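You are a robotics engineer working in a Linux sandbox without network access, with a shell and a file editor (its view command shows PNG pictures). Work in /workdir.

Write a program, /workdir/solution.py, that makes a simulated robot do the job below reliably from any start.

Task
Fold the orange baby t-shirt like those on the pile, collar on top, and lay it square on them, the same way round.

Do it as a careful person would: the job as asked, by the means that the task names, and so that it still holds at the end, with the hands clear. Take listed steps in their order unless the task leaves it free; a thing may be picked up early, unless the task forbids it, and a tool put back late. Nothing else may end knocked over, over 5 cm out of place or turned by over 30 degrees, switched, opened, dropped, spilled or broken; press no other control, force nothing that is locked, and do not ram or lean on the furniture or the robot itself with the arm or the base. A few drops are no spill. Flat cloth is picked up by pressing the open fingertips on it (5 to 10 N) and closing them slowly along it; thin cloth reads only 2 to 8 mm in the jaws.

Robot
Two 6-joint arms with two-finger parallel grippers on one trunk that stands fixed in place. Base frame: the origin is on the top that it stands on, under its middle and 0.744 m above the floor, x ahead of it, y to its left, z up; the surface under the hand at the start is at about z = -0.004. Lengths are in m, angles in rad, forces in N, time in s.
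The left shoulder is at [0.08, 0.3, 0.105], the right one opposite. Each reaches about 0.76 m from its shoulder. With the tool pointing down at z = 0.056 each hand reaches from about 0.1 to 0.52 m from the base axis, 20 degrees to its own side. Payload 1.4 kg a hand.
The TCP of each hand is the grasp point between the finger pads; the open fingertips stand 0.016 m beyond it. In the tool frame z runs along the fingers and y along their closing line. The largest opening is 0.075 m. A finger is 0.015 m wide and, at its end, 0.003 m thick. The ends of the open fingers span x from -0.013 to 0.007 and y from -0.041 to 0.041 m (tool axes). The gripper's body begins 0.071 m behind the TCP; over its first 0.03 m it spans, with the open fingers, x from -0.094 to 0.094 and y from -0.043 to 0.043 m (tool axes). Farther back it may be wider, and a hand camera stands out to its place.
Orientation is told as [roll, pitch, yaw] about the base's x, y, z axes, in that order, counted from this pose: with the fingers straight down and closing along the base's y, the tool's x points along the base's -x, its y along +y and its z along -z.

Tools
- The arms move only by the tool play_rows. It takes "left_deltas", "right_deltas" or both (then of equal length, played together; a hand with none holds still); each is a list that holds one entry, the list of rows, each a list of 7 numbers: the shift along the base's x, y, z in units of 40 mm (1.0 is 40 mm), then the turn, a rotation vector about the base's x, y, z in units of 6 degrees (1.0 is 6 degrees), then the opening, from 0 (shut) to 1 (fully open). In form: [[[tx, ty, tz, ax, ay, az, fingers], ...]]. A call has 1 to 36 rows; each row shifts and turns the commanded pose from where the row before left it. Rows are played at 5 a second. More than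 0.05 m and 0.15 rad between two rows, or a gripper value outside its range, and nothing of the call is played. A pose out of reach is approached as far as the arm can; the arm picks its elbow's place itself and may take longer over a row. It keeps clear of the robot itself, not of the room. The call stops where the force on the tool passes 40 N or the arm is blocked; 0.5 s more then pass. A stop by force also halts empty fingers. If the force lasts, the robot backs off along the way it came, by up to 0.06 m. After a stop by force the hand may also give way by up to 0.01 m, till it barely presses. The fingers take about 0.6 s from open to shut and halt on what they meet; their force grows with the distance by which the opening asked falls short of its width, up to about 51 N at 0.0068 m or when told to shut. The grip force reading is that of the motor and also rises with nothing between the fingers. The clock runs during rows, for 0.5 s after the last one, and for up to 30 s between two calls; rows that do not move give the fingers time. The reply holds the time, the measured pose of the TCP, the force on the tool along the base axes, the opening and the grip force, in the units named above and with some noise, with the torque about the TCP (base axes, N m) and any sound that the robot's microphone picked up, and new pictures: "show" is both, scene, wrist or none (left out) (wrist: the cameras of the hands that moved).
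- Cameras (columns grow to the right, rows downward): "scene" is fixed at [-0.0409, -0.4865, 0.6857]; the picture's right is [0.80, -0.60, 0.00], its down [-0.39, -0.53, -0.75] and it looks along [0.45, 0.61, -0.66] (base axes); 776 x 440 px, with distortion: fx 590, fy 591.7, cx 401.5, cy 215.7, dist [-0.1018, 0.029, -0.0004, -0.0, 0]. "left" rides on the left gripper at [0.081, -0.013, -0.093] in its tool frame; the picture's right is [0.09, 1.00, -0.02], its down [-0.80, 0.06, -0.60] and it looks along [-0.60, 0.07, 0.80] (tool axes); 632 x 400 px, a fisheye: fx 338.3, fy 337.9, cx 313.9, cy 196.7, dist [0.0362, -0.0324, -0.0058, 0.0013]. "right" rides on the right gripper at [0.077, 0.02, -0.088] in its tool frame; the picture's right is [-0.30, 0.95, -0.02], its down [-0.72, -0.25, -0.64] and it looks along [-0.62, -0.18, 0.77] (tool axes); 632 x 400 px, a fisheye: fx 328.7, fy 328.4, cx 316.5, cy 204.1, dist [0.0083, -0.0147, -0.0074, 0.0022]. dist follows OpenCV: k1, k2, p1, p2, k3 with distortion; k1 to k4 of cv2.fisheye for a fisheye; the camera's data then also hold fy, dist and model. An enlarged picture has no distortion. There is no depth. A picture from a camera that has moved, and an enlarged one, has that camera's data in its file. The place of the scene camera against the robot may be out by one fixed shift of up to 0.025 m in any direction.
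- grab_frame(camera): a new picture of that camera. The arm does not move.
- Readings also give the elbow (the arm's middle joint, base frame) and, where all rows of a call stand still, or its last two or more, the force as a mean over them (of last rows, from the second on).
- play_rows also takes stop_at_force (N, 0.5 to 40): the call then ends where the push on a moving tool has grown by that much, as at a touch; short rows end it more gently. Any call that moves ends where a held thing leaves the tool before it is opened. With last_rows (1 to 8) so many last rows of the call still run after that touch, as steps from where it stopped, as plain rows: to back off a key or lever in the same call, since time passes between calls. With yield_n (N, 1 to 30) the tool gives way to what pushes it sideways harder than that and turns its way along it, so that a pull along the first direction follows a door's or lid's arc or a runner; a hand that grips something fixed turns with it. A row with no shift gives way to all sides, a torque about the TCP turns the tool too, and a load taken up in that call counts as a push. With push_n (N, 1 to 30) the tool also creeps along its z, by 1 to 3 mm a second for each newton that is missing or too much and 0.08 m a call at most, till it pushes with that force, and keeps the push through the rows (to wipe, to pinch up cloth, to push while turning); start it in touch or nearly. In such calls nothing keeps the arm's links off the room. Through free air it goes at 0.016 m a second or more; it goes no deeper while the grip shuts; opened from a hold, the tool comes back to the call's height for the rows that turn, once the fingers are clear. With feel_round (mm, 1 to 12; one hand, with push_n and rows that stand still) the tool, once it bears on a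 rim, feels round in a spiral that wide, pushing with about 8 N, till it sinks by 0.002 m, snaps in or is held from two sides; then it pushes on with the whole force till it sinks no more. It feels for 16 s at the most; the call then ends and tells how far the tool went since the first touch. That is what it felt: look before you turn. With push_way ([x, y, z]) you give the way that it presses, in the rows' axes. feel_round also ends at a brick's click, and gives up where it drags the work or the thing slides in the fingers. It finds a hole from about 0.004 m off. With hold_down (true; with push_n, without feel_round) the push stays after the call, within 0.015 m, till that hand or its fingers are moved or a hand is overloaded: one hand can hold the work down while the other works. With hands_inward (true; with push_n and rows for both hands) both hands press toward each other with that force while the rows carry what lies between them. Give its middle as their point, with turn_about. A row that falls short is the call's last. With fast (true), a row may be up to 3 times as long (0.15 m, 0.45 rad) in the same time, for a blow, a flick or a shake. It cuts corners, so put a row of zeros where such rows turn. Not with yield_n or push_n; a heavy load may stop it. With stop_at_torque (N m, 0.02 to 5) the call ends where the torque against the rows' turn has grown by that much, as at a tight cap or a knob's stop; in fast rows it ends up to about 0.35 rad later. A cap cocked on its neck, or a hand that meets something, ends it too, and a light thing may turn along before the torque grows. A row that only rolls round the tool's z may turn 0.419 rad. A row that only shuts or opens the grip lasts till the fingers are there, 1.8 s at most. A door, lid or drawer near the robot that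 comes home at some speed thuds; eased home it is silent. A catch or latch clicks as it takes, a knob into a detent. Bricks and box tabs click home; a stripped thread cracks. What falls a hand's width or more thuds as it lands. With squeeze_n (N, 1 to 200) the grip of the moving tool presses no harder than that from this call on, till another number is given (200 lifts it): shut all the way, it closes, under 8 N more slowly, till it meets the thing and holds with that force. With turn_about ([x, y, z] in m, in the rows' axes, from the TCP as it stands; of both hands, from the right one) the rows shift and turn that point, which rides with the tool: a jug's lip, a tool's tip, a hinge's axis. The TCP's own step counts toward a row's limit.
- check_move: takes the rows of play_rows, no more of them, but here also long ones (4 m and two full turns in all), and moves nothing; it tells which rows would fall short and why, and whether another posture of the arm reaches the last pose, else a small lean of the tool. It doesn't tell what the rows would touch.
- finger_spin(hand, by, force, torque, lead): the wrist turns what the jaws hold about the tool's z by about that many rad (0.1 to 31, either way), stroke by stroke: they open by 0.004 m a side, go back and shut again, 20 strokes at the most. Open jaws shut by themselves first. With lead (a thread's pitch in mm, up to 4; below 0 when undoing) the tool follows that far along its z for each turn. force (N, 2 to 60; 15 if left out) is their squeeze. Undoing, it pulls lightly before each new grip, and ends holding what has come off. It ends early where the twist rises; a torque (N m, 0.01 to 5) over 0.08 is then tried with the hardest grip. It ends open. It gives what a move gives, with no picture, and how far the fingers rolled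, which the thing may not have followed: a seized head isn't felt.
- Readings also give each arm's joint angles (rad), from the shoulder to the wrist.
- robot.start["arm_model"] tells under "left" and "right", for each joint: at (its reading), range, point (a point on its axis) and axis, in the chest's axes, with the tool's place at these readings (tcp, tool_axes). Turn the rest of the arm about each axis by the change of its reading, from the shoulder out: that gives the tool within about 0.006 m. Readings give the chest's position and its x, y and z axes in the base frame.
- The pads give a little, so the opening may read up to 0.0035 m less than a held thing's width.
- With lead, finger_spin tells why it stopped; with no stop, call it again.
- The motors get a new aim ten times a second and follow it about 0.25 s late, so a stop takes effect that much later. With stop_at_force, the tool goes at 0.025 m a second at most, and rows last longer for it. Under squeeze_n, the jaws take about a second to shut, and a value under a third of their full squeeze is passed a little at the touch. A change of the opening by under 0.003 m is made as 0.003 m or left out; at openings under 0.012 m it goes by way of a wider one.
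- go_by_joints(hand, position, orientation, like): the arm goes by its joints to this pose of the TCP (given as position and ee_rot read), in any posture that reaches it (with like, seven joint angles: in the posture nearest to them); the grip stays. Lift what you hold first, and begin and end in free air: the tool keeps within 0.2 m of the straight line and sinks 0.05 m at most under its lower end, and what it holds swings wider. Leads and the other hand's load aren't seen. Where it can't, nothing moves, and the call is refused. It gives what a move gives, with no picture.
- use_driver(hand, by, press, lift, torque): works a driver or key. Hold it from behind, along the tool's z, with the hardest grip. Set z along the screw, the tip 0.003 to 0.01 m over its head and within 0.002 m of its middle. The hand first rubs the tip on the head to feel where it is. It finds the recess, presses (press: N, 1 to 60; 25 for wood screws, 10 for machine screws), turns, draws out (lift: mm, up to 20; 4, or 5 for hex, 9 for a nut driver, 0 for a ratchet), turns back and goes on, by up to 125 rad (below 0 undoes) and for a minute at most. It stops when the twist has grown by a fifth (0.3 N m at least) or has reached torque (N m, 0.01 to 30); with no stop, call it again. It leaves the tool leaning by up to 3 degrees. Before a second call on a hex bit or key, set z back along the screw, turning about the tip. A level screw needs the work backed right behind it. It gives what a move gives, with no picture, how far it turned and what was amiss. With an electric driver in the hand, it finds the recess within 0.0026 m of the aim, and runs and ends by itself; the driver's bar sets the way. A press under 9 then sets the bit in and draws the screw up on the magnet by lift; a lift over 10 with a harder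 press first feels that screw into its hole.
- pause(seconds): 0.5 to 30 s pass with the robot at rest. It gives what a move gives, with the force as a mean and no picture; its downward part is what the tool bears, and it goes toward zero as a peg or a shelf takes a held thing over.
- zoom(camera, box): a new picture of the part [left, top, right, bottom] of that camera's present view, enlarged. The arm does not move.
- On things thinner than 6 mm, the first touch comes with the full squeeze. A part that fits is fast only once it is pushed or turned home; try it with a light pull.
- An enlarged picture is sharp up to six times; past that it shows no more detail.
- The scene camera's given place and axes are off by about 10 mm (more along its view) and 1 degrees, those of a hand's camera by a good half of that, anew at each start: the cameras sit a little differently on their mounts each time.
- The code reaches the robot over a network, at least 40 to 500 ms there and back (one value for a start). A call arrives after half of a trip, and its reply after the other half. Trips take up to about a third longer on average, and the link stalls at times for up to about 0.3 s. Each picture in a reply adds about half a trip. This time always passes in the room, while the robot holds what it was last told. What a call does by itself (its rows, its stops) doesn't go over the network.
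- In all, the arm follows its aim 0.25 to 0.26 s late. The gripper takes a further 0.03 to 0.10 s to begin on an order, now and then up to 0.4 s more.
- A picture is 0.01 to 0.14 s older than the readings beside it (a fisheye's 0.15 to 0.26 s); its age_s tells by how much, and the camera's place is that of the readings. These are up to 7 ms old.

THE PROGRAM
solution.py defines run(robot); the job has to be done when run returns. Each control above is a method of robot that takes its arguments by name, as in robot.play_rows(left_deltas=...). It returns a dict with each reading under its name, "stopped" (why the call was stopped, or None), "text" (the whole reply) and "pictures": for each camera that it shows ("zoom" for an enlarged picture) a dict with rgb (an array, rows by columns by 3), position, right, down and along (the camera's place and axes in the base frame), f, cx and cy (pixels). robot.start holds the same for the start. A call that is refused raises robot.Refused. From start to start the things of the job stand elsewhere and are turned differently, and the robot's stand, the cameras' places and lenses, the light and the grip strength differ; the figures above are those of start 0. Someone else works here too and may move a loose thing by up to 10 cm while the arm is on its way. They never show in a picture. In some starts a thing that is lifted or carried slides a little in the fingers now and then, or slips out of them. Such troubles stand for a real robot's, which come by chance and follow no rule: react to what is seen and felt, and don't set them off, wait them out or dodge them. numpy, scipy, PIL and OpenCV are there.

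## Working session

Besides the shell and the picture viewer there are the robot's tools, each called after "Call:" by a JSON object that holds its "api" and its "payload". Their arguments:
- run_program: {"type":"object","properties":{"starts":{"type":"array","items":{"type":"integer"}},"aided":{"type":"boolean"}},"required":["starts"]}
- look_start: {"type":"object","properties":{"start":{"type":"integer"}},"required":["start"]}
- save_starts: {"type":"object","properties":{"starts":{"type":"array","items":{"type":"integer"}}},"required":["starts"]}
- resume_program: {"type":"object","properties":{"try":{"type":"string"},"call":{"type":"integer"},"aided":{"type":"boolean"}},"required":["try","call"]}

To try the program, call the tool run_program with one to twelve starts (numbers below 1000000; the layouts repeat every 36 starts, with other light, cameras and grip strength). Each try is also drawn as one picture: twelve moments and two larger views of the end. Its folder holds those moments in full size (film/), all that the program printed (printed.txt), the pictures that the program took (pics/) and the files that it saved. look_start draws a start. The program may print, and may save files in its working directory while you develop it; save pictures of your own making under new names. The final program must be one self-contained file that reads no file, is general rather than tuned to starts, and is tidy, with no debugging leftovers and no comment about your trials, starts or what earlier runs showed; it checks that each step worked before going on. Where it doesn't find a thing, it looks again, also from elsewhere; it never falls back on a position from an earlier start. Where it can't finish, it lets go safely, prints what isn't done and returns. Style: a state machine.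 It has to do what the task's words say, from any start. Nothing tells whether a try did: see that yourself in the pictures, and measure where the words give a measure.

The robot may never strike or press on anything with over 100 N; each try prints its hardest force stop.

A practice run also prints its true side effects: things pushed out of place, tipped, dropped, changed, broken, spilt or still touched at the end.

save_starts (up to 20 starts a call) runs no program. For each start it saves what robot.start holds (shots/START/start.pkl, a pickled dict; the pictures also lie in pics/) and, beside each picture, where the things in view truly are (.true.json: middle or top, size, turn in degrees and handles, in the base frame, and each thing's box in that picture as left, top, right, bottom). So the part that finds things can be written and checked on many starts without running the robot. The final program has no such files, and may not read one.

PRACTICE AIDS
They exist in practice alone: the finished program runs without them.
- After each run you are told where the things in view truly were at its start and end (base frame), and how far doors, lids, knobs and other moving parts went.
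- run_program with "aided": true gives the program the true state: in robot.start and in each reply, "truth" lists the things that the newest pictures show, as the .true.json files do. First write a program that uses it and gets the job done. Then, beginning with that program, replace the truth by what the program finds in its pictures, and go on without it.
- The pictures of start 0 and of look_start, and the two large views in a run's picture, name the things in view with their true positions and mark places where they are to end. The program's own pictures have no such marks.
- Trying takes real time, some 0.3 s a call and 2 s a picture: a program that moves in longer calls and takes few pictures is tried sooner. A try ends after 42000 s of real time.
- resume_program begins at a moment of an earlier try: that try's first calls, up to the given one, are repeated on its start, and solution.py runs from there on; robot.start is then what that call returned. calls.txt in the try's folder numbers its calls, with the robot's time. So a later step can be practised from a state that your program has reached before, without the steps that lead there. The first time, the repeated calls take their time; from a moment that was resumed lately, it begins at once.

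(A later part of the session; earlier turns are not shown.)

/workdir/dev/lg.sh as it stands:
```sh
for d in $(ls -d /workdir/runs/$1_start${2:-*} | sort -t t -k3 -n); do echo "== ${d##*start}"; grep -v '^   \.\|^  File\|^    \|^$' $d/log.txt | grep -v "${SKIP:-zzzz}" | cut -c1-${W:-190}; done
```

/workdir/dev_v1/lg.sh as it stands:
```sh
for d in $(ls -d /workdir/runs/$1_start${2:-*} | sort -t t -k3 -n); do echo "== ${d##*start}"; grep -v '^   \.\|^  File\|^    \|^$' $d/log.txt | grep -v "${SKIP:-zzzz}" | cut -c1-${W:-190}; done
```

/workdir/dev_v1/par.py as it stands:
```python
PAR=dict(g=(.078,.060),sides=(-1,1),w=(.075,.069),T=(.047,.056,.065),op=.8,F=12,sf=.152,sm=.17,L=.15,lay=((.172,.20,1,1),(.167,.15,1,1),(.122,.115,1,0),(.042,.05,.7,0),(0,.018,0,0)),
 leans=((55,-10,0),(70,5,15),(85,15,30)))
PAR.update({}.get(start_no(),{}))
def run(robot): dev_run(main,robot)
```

Call:
{"api": "run_program", "payload": {"starts": [2,26], "aided": true}}

```text
start 2: the program ran to its end; ended at 124 s after 75 calls; force stops 0; side effects: none; picture: runs/032_start2/film.png
truly, at the start (base frame, m): orange baby t-shirt middle [0.316, 0.09, -0.007], its own corners (two of the hem, then the upper outer ends) [[0.502, -0.04, -0.007], [0.494, 0.23, -0.005], [0.223, 0.297, -0.006], [0.234, -0.121, -0.006]], the middle of its top edge [0.155, 0.086, -0.007], 100% lying open; folded blue baby t-shirt middle [0.418, 0.556, 0.041], turned 107.0 degrees; folded yellow baby t-shirt middle [0.416, 0.545, 0.021], turned 108.0 degrees; folded green baby t-shirt middle [0.419, 0.553, 0.001], turned 105.0 degrees
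truly, at the end (base frame, m): orange baby t-shirt middle [0.388, 0.546, 0.058], its own corners (two of the hem, then the upper outer ends) [[0.332, 0.445, 0.015], [0.287, 0.611, 0.023], [0.316, 0.574, 0.056], [0.351, 0.444, 0.039]], the middle of its top edge [0.316, 0.536, 0.054], 34% lying open; folded blue baby t-shirt middle [0.418, 0.556, 0.041], turned 107.0 degrees; folded yellow baby t-shirt middle [0.416, 0.545, 0.021], turned 108.0 degrees

start 26: the program ran to its end; ended at 142 s after 87 calls; force stops 0; side effects: none; picture: runs/032_start26/film.png
truly, at the start (base frame, m): orange baby t-shirt middle [0.306, 0.033, -0.002], its own corners (two of the hem, then the upper outer ends) [[0.521, -0.039, -0.002], [0.438, 0.217, 0.0], [0.159, 0.205, -0.001], [0.287, -0.192, -0.001]], the middle of its top edge [0.153, -0.016, -0.002], 100% lying open; folded blue baby t-shirt middle [0.251, 0.464, 0.046], turned 82.0 degrees; folded yellow baby t-shirt middle [0.246, 0.469, 0.026], turned 83.0 degrees; folded green baby t-shirt middle [0.253, 0.474, 0.006], turned 81.0 degrees
truly, at the end (base frame, m): orange baby t-shirt middle [0.222, 0.043, 0.016], its own corners (two of the hem, then the upper outer ends) [[0.212, -0.059, -0.003], [0.264, 0.056, -0.003], [0.155, -0.005, 0.007], [0.189, 0.078, 0.013]], the middle of its top edge [0.154, 0.062, 0.005], 23% lying open; folded blue baby t-shirt middle [0.251, 0.464, 0.046], turned 82.0 degrees; folded yellow baby t-shirt middle [0.246, 0.469, 0.026], turned 83.0 degrees; folded green baby t-shirt middle [0.253, 0.474, 0.006], turned 81.0 degrees
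```

```bash
cd /workdir && SKIP='calib\|pile fit' bash dev/lg.sh 032
```

```text
== 2
shirt ([13.0, 0.0, 1.0], -1.0)
pile ([7.0, -8.0, -4.0], -0.0)
shut left 0.0031 [ 2.  2. -2.] [-1. -1.  0.]
shut right 0.0028 [-5. -0. -2.] [  0. -14.  -2.]
strip [0.    0.336] [116. 158. 156. 154. 150. 146. 140. 146.] ([0.0, -5.0, 0.0], -0.9) [[327, -19, 1], [322, 36, 1], [80, -35, 0], [53, 37, 15], [-8, -12, 1]]
shut left 0.0036 [-11.   1.   1.] [-2. -3. -3.]
hang [[48, -78, -176], [9, 88, -176], [-10, 51, -134], [-7, -74, -149], [-17, 17, -145]]
dev [(0, 0, 0, 0), (0, 0, 0, 0), (0, 0, 0, 0), (0, 0, 0, 0)]
?? Traceback (most recent call last):
Refused: the box must be [left, top, right, bottom]
== 26
shirt ([-4.0, 1.0, -3.0], -1.6)
pile ([-5.0, 1.0, -6.0], -0.1)
shut left 0.0033 [1. 6. 6.] [-1. -1.  0.]
   !! call None [('right', 'row 3 (row 3: the arm would meet the other arm; short by 0.008 m and 0.017 rad)')]
   !! call None [('right', 'row 1 (row 1: the arm would meet the other arm; short by 0.022 m and 0.052 rad)')]
   !! call None [('right', 'row 1 (row 1: the arm would meet the other arm; short by 0.032 m and 0.087 rad)')]
   !! call None [('right', 'row 1 (row 1: the arm would meet the other arm; short by 0.032 m and 0.087 rad)')]
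   !! call None [('right', 'row 1 (row 1: the arm would meet the other arm; short by 0.043 m and 0.122 rad)')]
   !! call None [('right', 'row 1 (row 1: the arm would meet the other arm; short by 0.039 m and 0.122 rad)')]
   !! call None [('right', 'row 1 (row 1: the arm would meet the other arm; short by 0.041 m and 0.122 rad)')]
   !! call None [('right', 'row 1 (row 1: the arm would meet the other arm; short by 0.039 m and 0.122 rad)')]
   !! call None [('right', 'row 1 (row 1: the arm would meet the other arm; short by 0.041 m and 0.122 rad)')]
   !! call None [('right', 'row 1 (row 1: the arm would meet the other arm; short by 0.042 m and 0.122 rad)')]
   !! call None [('right', 'row 1 (row 1: the arm would meet the other arm; short by 0.039 m and 0.122 rad)')]
   !! call None [('right', 'row 1 (row 1: the arm would meet the other arm; short by 0.04 m and 0.122 rad)')]
shut right 0.0 [-0.  1.  3.] [ -1. -17.  -1.]
   !! call None [('right', 'row 1 (row 1: the arm would meet the other arm; short by 0.02 m and 0.07 rad)')]
   !! call None [('right', 'row 1 (row 1: the arm would meet the other arm; short by 0.005 m and 0.017 rad)')]
strip [-0.016  0.112] [154. 166.] ([-16.0, -27.0, 0.0], 10.5) [[86, -95, 4], [113, 25, 4], [17, -55, 14], [33, 32, 19], [1, 9, 11]]
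shut left 0.0 [-15.   1.   8.] [-3. -2. -5.]
hang [[150, -521, -239], [185, -400, -239], [86, -476, -229], [108, -389, -223], [75, -410, -231]]
dev [(0, 7, 34, 11), (0, 2, 36, 4), (0, 1, 16, 2), (0, 0, 3, 1)]
end [[123, -523, -59], [159, -402, -59], [59, -478, -49], [81, -391, -43], [49, -412, -51]] top 0.009 mid [ 119. -421.  -40.] blue ([0.0, 0.0, 0.0], 0.0)
```

```bash
cd /workdir; ls dev; wc -l dev/*.py; cat dev/mk.sh; cat dev/par.py; cat dev/dbg.py
```

```text
S.npy
X.pkl
brief.sh
cal0.py
cal1.py
cal2.py
cam.py
col.pkl
core.py
dbg.py
e1.py
e10.py
e11.py
e12.py
e13.py
e2.py
e3.py
e4.py
e5.py
e6.py
e7.py
e8.py
e9.py
feas.py
feas2.py
fitcol.py
fitcol2.py
fits.py
fits2.py
fits3.py
job.py
keys.py
kin.py
layouts.py
lg.sh
lib.py
lib2.py
lib3.py
m.png
m1.png
m2.png
mk.sh
mock.py
mont.py
par.py
pnp.pkl
pnp.py
pr.sh
probe.py
probe2.py
seg.py
sheet.py
sheet0.png
sheet1.png
sheet2.png
show.sh
sph.py
stiff.py
t1.py
t2.py
t3.py
t4.py
tv.py
vis.py
x.py
    19 dev/cal0.py
    21 dev/cal1.py
    32 dev/cal2.py
    30 dev/cam.py
   401 dev/core.py
    66 dev/dbg.py
    22 dev/e1.py
    37 dev/e10.py
    36 dev/e11.py
    18 dev/e12.py
    10 dev/e13.py
    13 dev/e2.py
    17 dev/e3.py
    29 dev/e4.py
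    38 dev/e5.py
    58 dev/e6.py
    25 dev/e7.py
     3 dev/e8.py
    15 dev/e9.py
    21 dev/feas.py
    23 dev/feas2.py
    23 dev/fitcol.py
    25 dev/fitcol2.py
    13 dev/fits.py
    19 dev/fits2.py
    22 dev/fits3.py
   142 dev/job.py
     8 dev/keys.py
    31 dev/kin.py
     1 dev/layouts.py
   169 dev/lib.py
    84 dev/lib2.py
    50 dev/lib3.py
    34 dev/mock.py
    11 dev/mont.py
     3 dev/par.py
    62 dev/pnp.py
     8 dev/probe.py
    24 dev/probe2.py
    22 dev/seg.py
    16 dev/sheet.py
    20 dev/sph.py
    18 dev/stiff.py
    12 dev/t1.py
     8 dev/t2.py
    20 dev/t3.py
    11 dev/t4.py
    15 dev/tv.py
   234 dev/vis.py
    38 dev/x.py
  2077 total
cd /workdir; cat dev/dbg.py dev/par.py dev/core.py dev/vis.py dev/job.py $* > solution.py; python3 -m py_compile solution.py
PAR=dict(g=(.078,.064),sh=.314,w=(.075,.069),T=.035,tilt=39,op=.8,F=14,sf=.143,sm=.165,lay=((-.025,.135),(.035,.115),(.10,.06)))
PAR.update({}.get(start_no(),{}))
def run(robot): dev_run(main,robot)
import os,time,pickle,numpy as np,cv2
_LOG=open('log.txt','a'); np.set_printoptions(suppress=True,linewidth=170)
def log(*a): print(*a,file=_LOG,flush=True)
class D: n=0; truth=[]; calls=0
def start_no():
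    try: return int(os.getcwd().split('start')[-1].split('_')[0])
    except ValueError: return int(os.environ['START'])
def logcall(b,path):
    r=b.reading; D.calls=D.k; save_state()
    if r['stopped'] or any('reach' in k for k in r): log('   !! call',r['stopped'],[(k[:5],r[k]) for k in r if 'reach' in k])
    log('   .',D.calls,r['time_s'],*[(h[0],np.round((b.tip(h)-b.aim(h)[0])*1e3).astype(int).tolist(),round(r[h+'_ft_force'][2]),round(b.width(h)*1e3,1)) for h in path],*[r[k] for k in r if 'sound' in k])
def snap(b,tag,cams=('scene',)):
    for c in cams:
        r=b.robot.grab_frame(camera=c); D.truth=(r.get('truth') or [])+D.truth; pic=r['pictures'][c]
        cv2.imwrite(f'{D.n:02d}_{tag}_{c}.png',pic['rgb'][:,:,::-1])
        pickle.dump(dict(pic=pic,truth=r.get('truth'),r={k:v for k,v in b.reading.items() if k!='pictures'}),open(f'{D.n:02d}_{tag}_{c}.pkl','wb'))
    D.n+=1
def thing(name): return [t for t in D.truth if name in t['name']][0]
def true_shirt():
    o=thing('orange'); n=np.array(o['neck']); c=np.array(o['own_corners']); return Frame(np.r_[n[:2],o['centre'][2]-0.002],heading((c[0]+c[1])/2-n))
def true_pile():
    p=thing('blue'); return Frame(np.array(p['centre'])-0.089*unit(p['yaw']-90)+0.01*UP,p['yaw']-90)
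def true_local(F):
    o=thing('orange'); return np.round(F.local(o['own_corners']+[o['neck']])*1e3).astype(int).tolist()
def keep(b,h,p):
    r=b.reading; D.truth=(r.get('truth') or [])+D.truth
    pickle.dump(dict(pic=r['pictures'][h],pose=(p.place,p.axes),table=b.table,truth=r.get('truth'),motors=b.motors(h)),open(f'{D.n:02d}_{D.tag}_{h}.pkl','wb')); cv2.imwrite(f'{D.n:02d}_{D.tag}_{h}.png',p.rgb[:,:,::-1]); D.n+=1
def diff(A,B): return np.round(B.local(A.origin)*1e3).tolist(),round(float(A.yaw-B.yaw),1)
D.tag='v'
def _pack(o):
    if isinstance(o,dict): return {k:_pack(v) for k,v in o.items() if k not in ('pictures','robot')}
    if isinstance(o,(list,tuple)): return type(o)(_pack(v) for v in o)
    if type(o).__name__ in globals() and hasattr(o,'__dict__'): return {'__c':type(o).__name__,**_pack(o.__dict__)}
    return None if callable(o) else o
def _unpack(o):
    if isinstance(o,dict):
        d={k:_unpack(v) for k,v in o.items()}
        if '__c' not in d: return d
        c=globals()[d.pop('__c')]; x=c.__new__(c); x.__dict__.update(d); return x
    return type(o)(_unpack(v) for v in o) if isinstance(o,(list,tuple)) else o
class Proxy:
    def __init__(s,r): s.r=r; s.start=r.start; s.Refused=r.Refused; D.k=0
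    def __getattr__(s,n):
        def f(**k):
            D.k+=1; out=getattr(s.r,n)(**k); D.truth=((out.get('truth') or [])+D.truth)[:40]; return out
        return f
def save_state():
    if getattr(D,'job',None): D.states[D.k]=(_pack(D.job),D.truth[:12],_pack(D.pile0))
D.states={}
def load_state(robot,run,call):
    j,D.truth,p=pickle.load(open(f'/workdir/runs/{run}/states.pkl','rb'))[call]; D.pile0=_unpack(p); j=_unpack(j); j.rig.robot=robot; D.job=j; D.k=call; return j
def dev_run(main,robot):
    D.truth=robot.start.get('truth') or []
    try:
        try: D.pile0=D.truth and true_pile()
        except IndexError: D.pile0=None
        main(Proxy(robot))
    except Exception:
        import traceback; log('?? '+traceback.format_exc())
    pickle.dump(D.states,open('states.pkl','wb'))
def side_view(b,P,tag='side'):
    c=P(.089,0,.015); a=heading(c-b.arms['right'].foot); a=P.yaw+90+np.clip(a-P.yaw-90,-20,20)*.5
    b.travel({'right':(c-.2*unit(a)+.10*UP,tool(a,90))},opening=1.0,settle=2)
    p=b.picture('right'); u,v=p.pixels(c[None])[0]; w=330*.14/np.linalg.norm(c-p.place)
    box=[int(np.clip(x,0,m)) for x,m in zip((u-w,v-.5*w,u+w,v+.5*w),(632,400,632,400))]
    r=b.robot.zoom(camera='right',box=box); cv2.imwrite(f'{D.n:02d}_{tag}.png',r['pictures']['zoom']['rgb'][::-1,::-1,::-1]); D.n+=1
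```

```bash
cd /workdir; cat dev/core.py
```

```text
import functools
import re

import cv2
import numpy as np
from scipy.optimize import least_squares
from scipy.spatial.transform import Rotation

HANDS = ("left", "right")
SIDE = {"left": 1, "right": -1}
UP = np.array([0.0, 0.0, 1.0])
DOWN = np.diag([-1.0, 1.0, -1.0])                # tool axes with the fingers straight down


class Trouble(Exception):
    """A step did not work."""


# ---------------------------------------------------------------- geometry

def turn(vector):
    return cv2.Rodrigues(np.asarray(vector, float))[0]


def turn_vector(matrix):
    return Rotation.from_matrix(matrix).as_rotvec()


def unit(degrees):
    return np.array([np.cos(np.radians(degrees)), np.sin(np.radians(degrees)), 0.0])


def heading(vector):
    return np.degrees(np.arctan2(vector[1], vector[0]))


def tool(yaw, tilt=0.0):
    """Tool axes: turned by yaw, then tilted so that the fingers point toward that heading (degrees)."""
    return turn(np.radians(tilt) * unit(yaw - 90)) @ turn(np.radians(yaw) * UP) @ DOWN


def camera_pose(data):
    axes = Rotation.from_matrix(np.array([data["right"], data["down"], data["along"]]).T).as_matrix()
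    return np.array(data["position"], float), axes


class Frame:
    """A level frame on a garment: s runs from the collar down the front, t across it to the left."""

    def __init__(self, origin, yaw):
        self.origin, self.yaw = np.array(origin, float), yaw
        self.u, self.v = unit(yaw), unit(yaw + 90)

    def __call__(self, s, t, z=0.0):
        return self.origin + s * self.u + t * self.v + z * UP

    def local(self, points):
        return (np.asarray(points) - self.origin) @ np.array([self.u, self.v, UP]).T

    def toward(self, other, share):
        return Frame(self.origin + share * (other.origin - self.origin), self.yaw + share * (other.yaw - self.yaw))


# ---------------------------------------------------------------- the arms

JOINTS = [0, 1, 3, 4, 5, 6]                      # the readings that belong to real joints
TIP = np.array([-0.003, 0.0, 0.016])             # fingertips, in the tool frame
CORNERS = np.array([[0.1, 0.0, -0.075], [0.1, 0.0, -0.11], [-0.094, 0.043, -0.071], [-0.094, -0.043, -0.071]])
STIFFNESS = np.array([80.0, 80.0, 70.0, 10.0, 10.0, 10.0])            # N m / rad
FLEX = np.array([0.0, 0.00075, 0.0024, 0.0037, 0.018, 0.0])           # rad / N m, unseen by the motors
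# Likely errors of an arm: six joint zeros, its camera's turn and shift, its foot's turn and shift.
ARM_ERRORS = np.r_[0.004, 0.005, 0.009, 0.05, 0.03, 0.025, np.repeat([0.01, 0.0045, 0.009, 0.006], 3)]
# An arm as balls (link; x, y, z from its foot and radius in mm): upper arm upright, forearm level, fingers down.
BALLS = np.array([
    [0, 20, 0, 40, 65], [0, 20, 0, 100, 60], [1, 20, 0, 160, 45], [1, 20, 0, 210, 40], [1, 20, 0, 260, 42],
    [1, 20, 0, 310, 47], [1, 15, 0, 370, 60], [2, 50, 0, 410, 65], [2, 125, 0, 410, 40], [2, 175, 0, 400, 35],
    [2, 225, 0, 380, 40], [2, 268, 0, 370, 50], [3, 310, 0, 345, 25], [3, 347, 0, 298, 42], [4, 265, 0, 295, 33],
    [5, 268, 0, 245, 32], [5, 245, 30, 205, 25], [5, 245, -30, 205, 25], [5, 305, 30, 205, 25],
    [5, 305, -30, 205, 25], [5, 255, 0, 170, 28], [5, 232, 0, 135, 14], [5, 200, 0, 252, 12], [5, 150, 0, 228, 28]])
POST = np.array([[20, 70], [70, 42]] + [[z, 18] for z in range(110, 520, 30)]) / 1000    # the trunk: z and radius
LINK = BALLS[:, 0]
RADII = np.r_[BALLS[:, 4] / 1000, BALLS[:, 4] / 1000, POST[:, 1]]
_OWNER, _LINK = np.repeat([0, 1, 2], [len(BALLS), len(BALLS), len(POST)]), np.r_[LINK, LINK, [0] * len(POST)]
PAIRS = np.where((_OWNER[:, None] < _OWNER) | (_OWNER[:, None] == _OWNER) & (_LINK[:, None] < 2) & (_LINK > 2))
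CLEARANCE = 0.015


class Arm:
    """Kinematics of one arm. Poses are those of the fingertips; q are true joint angles, not the motors'."""

    def __init__(self, model, chest, picture):
        self.zero = np.array(model["at"])[JOINTS]
        self.points = np.array(model["point"])[JOINTS] + chest
        self.axes = np.array(model["axis"])[JOINTS]
        self.axes /= np.linalg.norm(self.axes, axis=1)[:, None]
        self.rest = Rotation.from_matrix(np.array(model["tool_axes"]).T).as_matrix()
        self.tip = np.array(model["tcp"]) + chest + self.rest @ TIP
        self.foot = self.points[0] * [1, 1, 0]
        self.balls = self.foot + BALLS[:, 1:4] / 1000
        p, a = self.points, self.axes
        wrist = p[4] + a[4] * np.linalg.solve(np.array([a[4], -a[5], np.cross(a[4], a[5])]).T, p[5] - p[4])[0]
        self.wrist = self.rest.T @ (wrist - self.tip)
        self.links = [np.hypot(*(p[1] - p[0])[:2])] + [
            np.linalg.norm(np.cross(d, a[1])) for d in (p[2] - p[1], p[3] - p[2], wrist - p[3])]
        self.signs = np.sign([a[0, 2], 1, 1, 1, a[4, 0], a[5, 2]])
        place, axes = camera_pose(picture)
        self.lens, self.lens_axes = self.rest.T @ (place - self.tip), self.rest.T @ axes
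        self.balls[-1, 1] += self.lens[1]
        self.ranges = np.array(model["range"])[JOINTS].T + [[0.06], [-0.06]]
        self.offsets = np.zeros(6)
        self.set_errors(np.zeros(18))
        self.offsets = self.zero - self.exact(self.tip, self.rest)
        self.ranges[0, 2] = self.offsets[2] + 0.25           # the elbow stays a little bent
        self.set_errors(np.zeros(18))
        square = self.offsets + np.radians([0, 0, 90, -90, 0, 0])
        (self.tip, self.rest, self.points, self.axes, _), self.zero = self.chain(square), square

    def set_errors(self, errors):
        self.errors = errors
        self.low, self.high = self.ranges + errors[:6]
        self.foot_turn = turn(errors[12:15])
        self.foot_shift = self.foot + errors[15:18] - self.foot_turn @ self.foot

    def chain(self, q, as_read=False):
        """Fingertips, tool axes, each joint's point and axis, and the middles of the balls."""
        rot, shift = (np.eye(3), np.zeros(3)) if as_read else (self.foot_turn, self.foot_shift)
        points, axes, balls = [], [], []
        for link, (point, axis, angle) in enumerate(zip(self.points, self.axes, q - self.zero)):
            points.append(rot @ point + shift)
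            axes.append(rot @ axis)
            rot = rot @ turn(axis * angle)
            shift = points[-1] - rot @ point
            balls.append(self.balls[LINK == link] @ rot.T + shift)
        return rot @ self.tip + shift, rot @ self.rest, np.array(points), np.array(axes), np.vstack(balls)

    def pose(self, q):
        return self.chain(q)[:2]

    def slack(self, q):
        """How far the joints stand from their motors: zero errors, and flex under the arm's weight."""
        tip, _, points, axes, _ = self.chain(q)
        ends = np.vstack([points, tip])
        torques = np.zeros(6)
        for link, weight in enumerate([15.0, 10.0, 4.5, 4.0, 6.0], 1):
            torques[:link + 1] -= weight * np.cross(axes, ends[link:link + 2].mean(0) - points)[:link + 1, 2]
        return self.errors[:6] + FLEX * torques

    def true_angles(self, motors):
        return motors + self.slack(motors)

    def command(self, q):
        """The pose to tell the robot, so that its joints come to stand at q."""
        return self.chain(q - self.slack(q), as_read=True)[:2]

    def camera(self, motors):
        tip, rot = self.pose(self.true_angles(motors))
        return tip + rot @ (self.lens + self.errors[9:12]), rot @ turn(self.errors[6:9]) @ self.lens_axes

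    def exact(self, tip, rot):
        """Joint angles for a pose, whatever their ranges."""
        l0, l1, l2, l3 = self.links
        tip, rot = self.foot_turn.T @ (tip - self.foot_shift), self.foot_turn.T @ rot
        w = tip + rot @ self.wrist - self.foot - self.points[1] * UP
        swing = np.arctan2(w[1], w[0])
        m = turn(-swing * UP) @ rot
        pitch = np.arctan2(-m[0, 2], -m[2, 2])
        x, z = np.hypot(w[0], w[1]) - l0 + l3 * np.sin(pitch), w[2] + l3 * np.cos(pitch)
        r = np.hypot(x, z)
        upper = np.arctan2(x, z) - np.arccos(np.clip((r * r + l1 * l1 - l2 * l2) / (2 * r * l1), -1, 1))
        elbow = np.arccos(np.clip((r * r - l1 * l1 - l2 * l2) / (2 * l1 * l2), -1, 1))
        angles = [swing, upper, elbow, pitch - upper - elbow,
                  np.arcsin(np.clip(m[1, 2], -1, 1)), np.arctan2(-m[1, 0], m[1, 1])]
        return np.array(angles) * self.signs + self.offsets

    def misfit(self, q, goal, line, floor):
        """Weighted errors of q against a goal pose, each followed by its slopes. line: a tool direction to favour."""
        tip, rot, points, axes, _ = self.chain(q)

        def term(weight, point, error):
            return weight * np.c_[error, np.cross(axes, point - points).T]

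        direction, weights = line
        wrist = tip + rot @ self.wrist
        outward = unit(heading(wrist - self.foot))
        limits = [outward @ term(20, wrist, wrist - self.foot - 0.07 * outward)]
        limits += [UP @ term(100, corner, corner - min(floor, goal[0][2]) - 0.006)
                   for corner in tip + (CORNERS - TIP) @ rot.T]
        return np.vstack([term(150, tip, tip - goal[0]), 0.3 * np.c_[turn_vector(rot @ goal[1].T), axes.T],
                          np.diag(weights) @ np.c_[(rot - goal[1]) @ direction, np.cross(axes, rot @ direction).T],
                          [limit * (limit[0] < 0) for limit in limits]])

    def body(self, q):
        """The balls' middles as the robot reckons them, and their slopes."""
        _, _, points, axes, balls = self.chain(q - self.errors[:6], as_read=True)
        return balls, np.cross(axes, balls[:, None] - points) * (np.arange(6) <= LINK[:, None])[..., None]

    def pressing(self, q, force):
        """Joint aims that make the soft joints press down with this force while they stand at q."""
        tip, _, points, axes, _ = self.chain(q)
        aim = q - force * np.cross(axes, tip - points)[:, 2] / STIFFNESS
        return np.clip(aim, self.low - 0.02, self.high + 0.02)


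ANY_WAY = (UP, [0, 0, 0])
LEVEL_JAWS = (np.array([0.0, 1.0, 0.0]), [0.3, 0.3, 5])


class Rig:
    """Moves the hands. A goal maps hands to (fingertips, tool axes); a posture maps hands to joint angles."""

    def __init__(self, robot):
        self.robot, self.reading = robot, robot.start
        chest = np.array(robot.start["chest position"])
        self.arms = {h: Arm(robot.start["arm_model"][h], chest, robot.start["pictures"][h]) for h in HANDS}
        self.posture, self.command = {}, {}
        self.start_from_readings(HANDS)
        self.opening = {h: 1.0 for h in HANDS}
        self.line = {h: ANY_WAY for h in HANDS}
        self.table = -0.004

    def start_from_readings(self, hands):
        for h in hands:
            rot = Rotation.from_euler("xyz", self.reading[h + "_ee_rot"]).as_matrix() @ DOWN
            self.command[h] = np.array(self.reading[h + "_position"]) + rot @ TIP, rot
            self.posture[h] = self.arms[h].true_angles(self.motors(h))

    def motors(self, hand):
        return np.array(self.reading[hand + "_joint angles"])[JOINTS]

    def aim(self, hand):
        return self.arms[hand].pose(self.posture[hand])

    def tip(self, hand):
        return self.arms[hand].pose(self.arms[hand].true_angles(self.motors(hand)))[0]

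    def width(self, hand):
        return self.reading[hand + "_grip_width"]

    def crowding(self, posture):
        """By how much the closest pairs of balls fall short of their clearance, each followed by its slopes."""
        (left, left_slopes), (right, right_slopes) = (self.arms[h].body(posture[h]) for h in HANDS)
        middles = np.vstack([left, right, POST[:, :1] * UP])
        slopes = np.zeros((len(middles), 12, 3))
        slopes[:len(left), :6], slopes[len(left):2 * len(left), 6:] = left_slopes, right_slopes
        a, b = PAIRS
        lengths = np.linalg.norm(middles[a] - middles[b], axis=1)
        gaps = lengths - RADII[a] - RADII[b] - CLEARANCE
        return np.array([np.r_[gaps[i], (slopes[a[i]] - slopes[b[i]]) @ (middles[a[i]] - middles[b[i]]) / lengths[i]]
                         * (gaps[i] < 0) for i in np.argsort(gaps)[:6]])

    def solve(self, goal, near):
        """The posture that puts the fingertips at the goal, the tools as near to its axes as the room allows."""
        moving = np.repeat([h in goal for h in HANDS], 6)
        hands = [h for h in HANDS if h in goal]
        low, high, first, exact = (np.concatenate(part) for part in zip(*[
            (self.arms[h].low, self.arms[h].high, near[h], self.arms[h].exact(*goal[h])) for h in hands]))

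        def posture(x):
            return dict(near, **dict(zip(hands, np.reshape(x, (-1, 6)))))

        @functools.lru_cache(1)
        def terms(*x):
            qs = posture(x)
            rows = [40 * self.crowding(qs)[:, np.r_[True, moving]]]
            for i, h in enumerate(hands):
                own = self.arms[h].misfit(qs[h], goal[h], self.line[h], self.table)
                rows.append(np.c_[own[:, 0], own[:, 1:] @ np.eye(6, len(x), 6 * i)])
            return np.vstack(rows + [0.03 * np.c_[x - first, np.eye(len(x))]])

        if np.all((exact > low) & (exact < high)) and abs(terms(*exact)[:-len(exact), 0]).max() < 0.1:
            return posture(exact)
        return posture(least_squares(lambda x: terms(*x)[:, 0], np.clip(first, low + 0.01, high - 0.01),
                                     lambda x: terms(*x)[:, 1:], (low, high), ftol=1e-4, max_nfev=120).x)

    def postures(self, goals):
        """The present posture, and one for each of the goals in turn."""
        postures = [dict(self.posture)]
        for goal in goals:
            postures.append(self.solve(goal, postures[-1]))
        return postures

    def plan(self, goals, step=0.04):
        """Postures, row by row, that take the fingertips along straight lines."""
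        knots, path = self.postures(goals), []
        for goal, before, after in zip(goals, knots, knots[1:]):
            ends = {h: (self.arms[h].pose(before[h]), self.arms[h].pose(after[h])) for h in goal}
            count = max(self.rows_between(a, b, step, 0.13) for a, b in ends.values())
            for f in np.arange(1, count) / count:
                between = {h: before[h] + f * (after[h] - before[h]) for h in HANDS}
                path.append(self.solve({h: (a[0] + f * (b[0] - a[0]), self.arms[h].pose(between[h])[1])
                                        for h, (a, b) in ends.items()}, path[-1] if path else before))
            path.append(after)
        return path

    @staticmethod
    def rows_between(a, b, step, angle):
        far = max(np.linalg.norm(b[0] - a[0]) / step, np.linalg.norm(turn_vector(b[1] @ a[1].T)) / angle)
        return max(1, int(np.ceil(far)))

    def commands(self, posture):
        return {h: self.arms[h].command(posture[h]) for h in HANDS}

    def rows(self, path, openings):
        """The arguments that make the robot go through the postures."""
        poses = [self.command] + [self.commands(posture) for posture in path]
        return {h + "_deltas": [[np.r_[(b[h][0] - a[h][0] - (b[h][1] - a[h][1]) @ TIP) / 0.04,
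                                       turn_vector(b[h][1] @ a[h][1].T) / np.radians(6), opening[h]].tolist()
                                 for a, b, opening in zip(poses, poses[1:], openings)]] for h in HANDS}

    def free(self, path):
        """Whether the robot can go through the postures without meeting itself."""
        picks = [path[i] for i in np.unique(np.linspace(0, len(path) - 1, 36).round().astype(int))]
        text = self.robot.check_move(**self.rows(picks, [self.opening] * len(picks)))["text"]
        if "fall short" in text: log('   chk', text[:170].replace('\n', ' '))  #DEV
        return "fall short" not in text

    def play(self, path, openings=None, **options):
        """Goes through the postures, with one change of the openings for each; passes over rows that fall short."""
        todo, short_rows = [], 0
        for posture, opening in zip(path, openings or [{}] * len(path)):
            self.opening = dict(self.opening, **opening)
            todo.append((dict(self.posture, **posture), self.opening))
        while todo:
            part, last, poses = [], self.posture, self.command
            while todo and len(part) < 36:
                posture, opening = todo[0]
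                if max(self.rows_between(poses[h], pose, 0.046, 0.142) for h, pose in self.commands(posture).items()) > 1:
                    todo.insert(0, ({h: (last[h] + posture[h]) / 2 for h in HANDS}, opening))
                else:
                    part.append(todo.pop(0))
                    last, poses = posture, self.commands(posture)
            self.reading = self.robot.play_rows(**self.rows(*zip(*part)), **options)
            short = {key.split()[0]: int(re.search(r"\d+", text).group())
                     for key, text in self.reading.items() if "out of reach" in key}
            done = min(short.values(), default=len(part))
            self.posture, self.command = dict(part[done - 1][0]), self.commands(part[done - 1][0])
            self.start_from_readings(HANDS if self.reading["stopped"] else short)
            logcall(self, HANDS)  #DEV
            todo, short_rows = part[done:] + todo, short_rows + bool(short)
            if self.reading["stopped"] or short_rows > 8:
                raise Trouble("a move was cut short")

    def move(self, goals, step=0.04, settle=0, opening=None, careful=False, **options):
        path = self.plan(goals, step)
        if careful and not self.free(path):
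            return False
        path += path[-1:] * settle
        self.play(path, None if opening is None else [{h: opening for h in goals[-1]}] * len(path), **options)
        return True

    def travel(self, goal, **options):
        """Goes through free air, if the way is clear."""
        return self.move([{h: (np.array(tip, float), rot) for h, (tip, rot) in goal.items()}], careful=True, **options)

    def shift(self, hands, offsets, **options):
        """Moves the hands through offsets from their present aims."""
        self.move([{h: (self.aim(h)[0] + offset, self.aim(h)[1]) for h in hands} for offset in offsets], **options)

    def pinch(self, hand, spot, rot, opening, force, yielding=()):
        """Presses the open fingertips on the cloth, shuts them slowly and eases off; a yielding hand leans away."""
        arm = self.arms[hand]
        others = {h: self.aim(h) for h in yielding}

        def over(point, height):
            return self.solve({hand: (point + height * UP, rot)}, self.posture)[hand]

        path = self.plan([dict(others, **{hand: (spot + height * UP, rot)}) for height in (0.06, 0.02)])
        self.play(path + path[-1:], [{hand: opening}] * (len(path) + 1))
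        aim = spot + 0.7 * (spot - self.tip(hand)) * [1, 1, 0]
        touch = over(aim, 0)
        self.play([{hand: over(aim, 0.01)}] + [{hand: arm.pressing(touch, f * force)} for f in (0, 0.25, 0.5, 0.7, 0.7)])
        aim[2] = self.tip(hand)[2]
        touch = over(aim, 0)
        closing = np.r_[opening, np.linspace(opening, 0, 6), 0]
        self.play([{hand: arm.pressing(touch, force + 0.2 * (i % 2))} for i in range(len(closing))],
                  [{hand: value} for value in closing])
        log('shut', hand, self.width(hand), np.round((self.tip(hand) - spot) * 1e3), np.degrees(turn_vector(rot.T @ arm.pose(arm.true_angles(self.motors(hand)))[1])).round())  #DEV
        self.play([{hand: arm.pressing(touch, force / 2)}, {hand: over(aim, 0.008)}])
        return self.width(hand)

    def let_go(self, hands, away, opening=0.2):
        """Opens a little and draws the fingers off the cloth along away, then up."""
        self.shift(hands, [0.0005 * i * UP for i in (1, 2, 3)], opening=opening)
        self.shift(hands, [away + 0.008 * UP, 1.3 * away + 0.06 * UP], step=0.02)

    def picture(self, hand):
        self.reading = dict(self.reading, **self.robot.grab_frame(camera=hand))
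        picture = Picture(self.reading["pictures"][hand], self.arms[hand].camera(self.motors(hand)))
        keep(self, hand, picture)  #DEV
        return picture

    def look(self, hand, target, yaw, distance=0.31):
        """A picture of the target from the hand's camera, facing along yaw; None if the hand can't go there."""
        arm = self.arms[hand]
        sight = arm.lens_axes @ [0.0, -0.22, 0.975]          # the middle of the view above the fingers
        rot = tool(yaw - heading(DOWN @ arm.lens_axes[:, 2]))
        for _ in range(4):
            tip = target - rot @ (arm.lens + distance * sight)
            tip[2] = max(tip[2], self.table + 0.12)
            rot = arm.pose(self.solve({hand: (tip, rot)}, self.posture)[hand])[1]
        return self.picture(hand) if self.travel({hand: (tip, rot)}, settle=2, opening=1.0) else None
```

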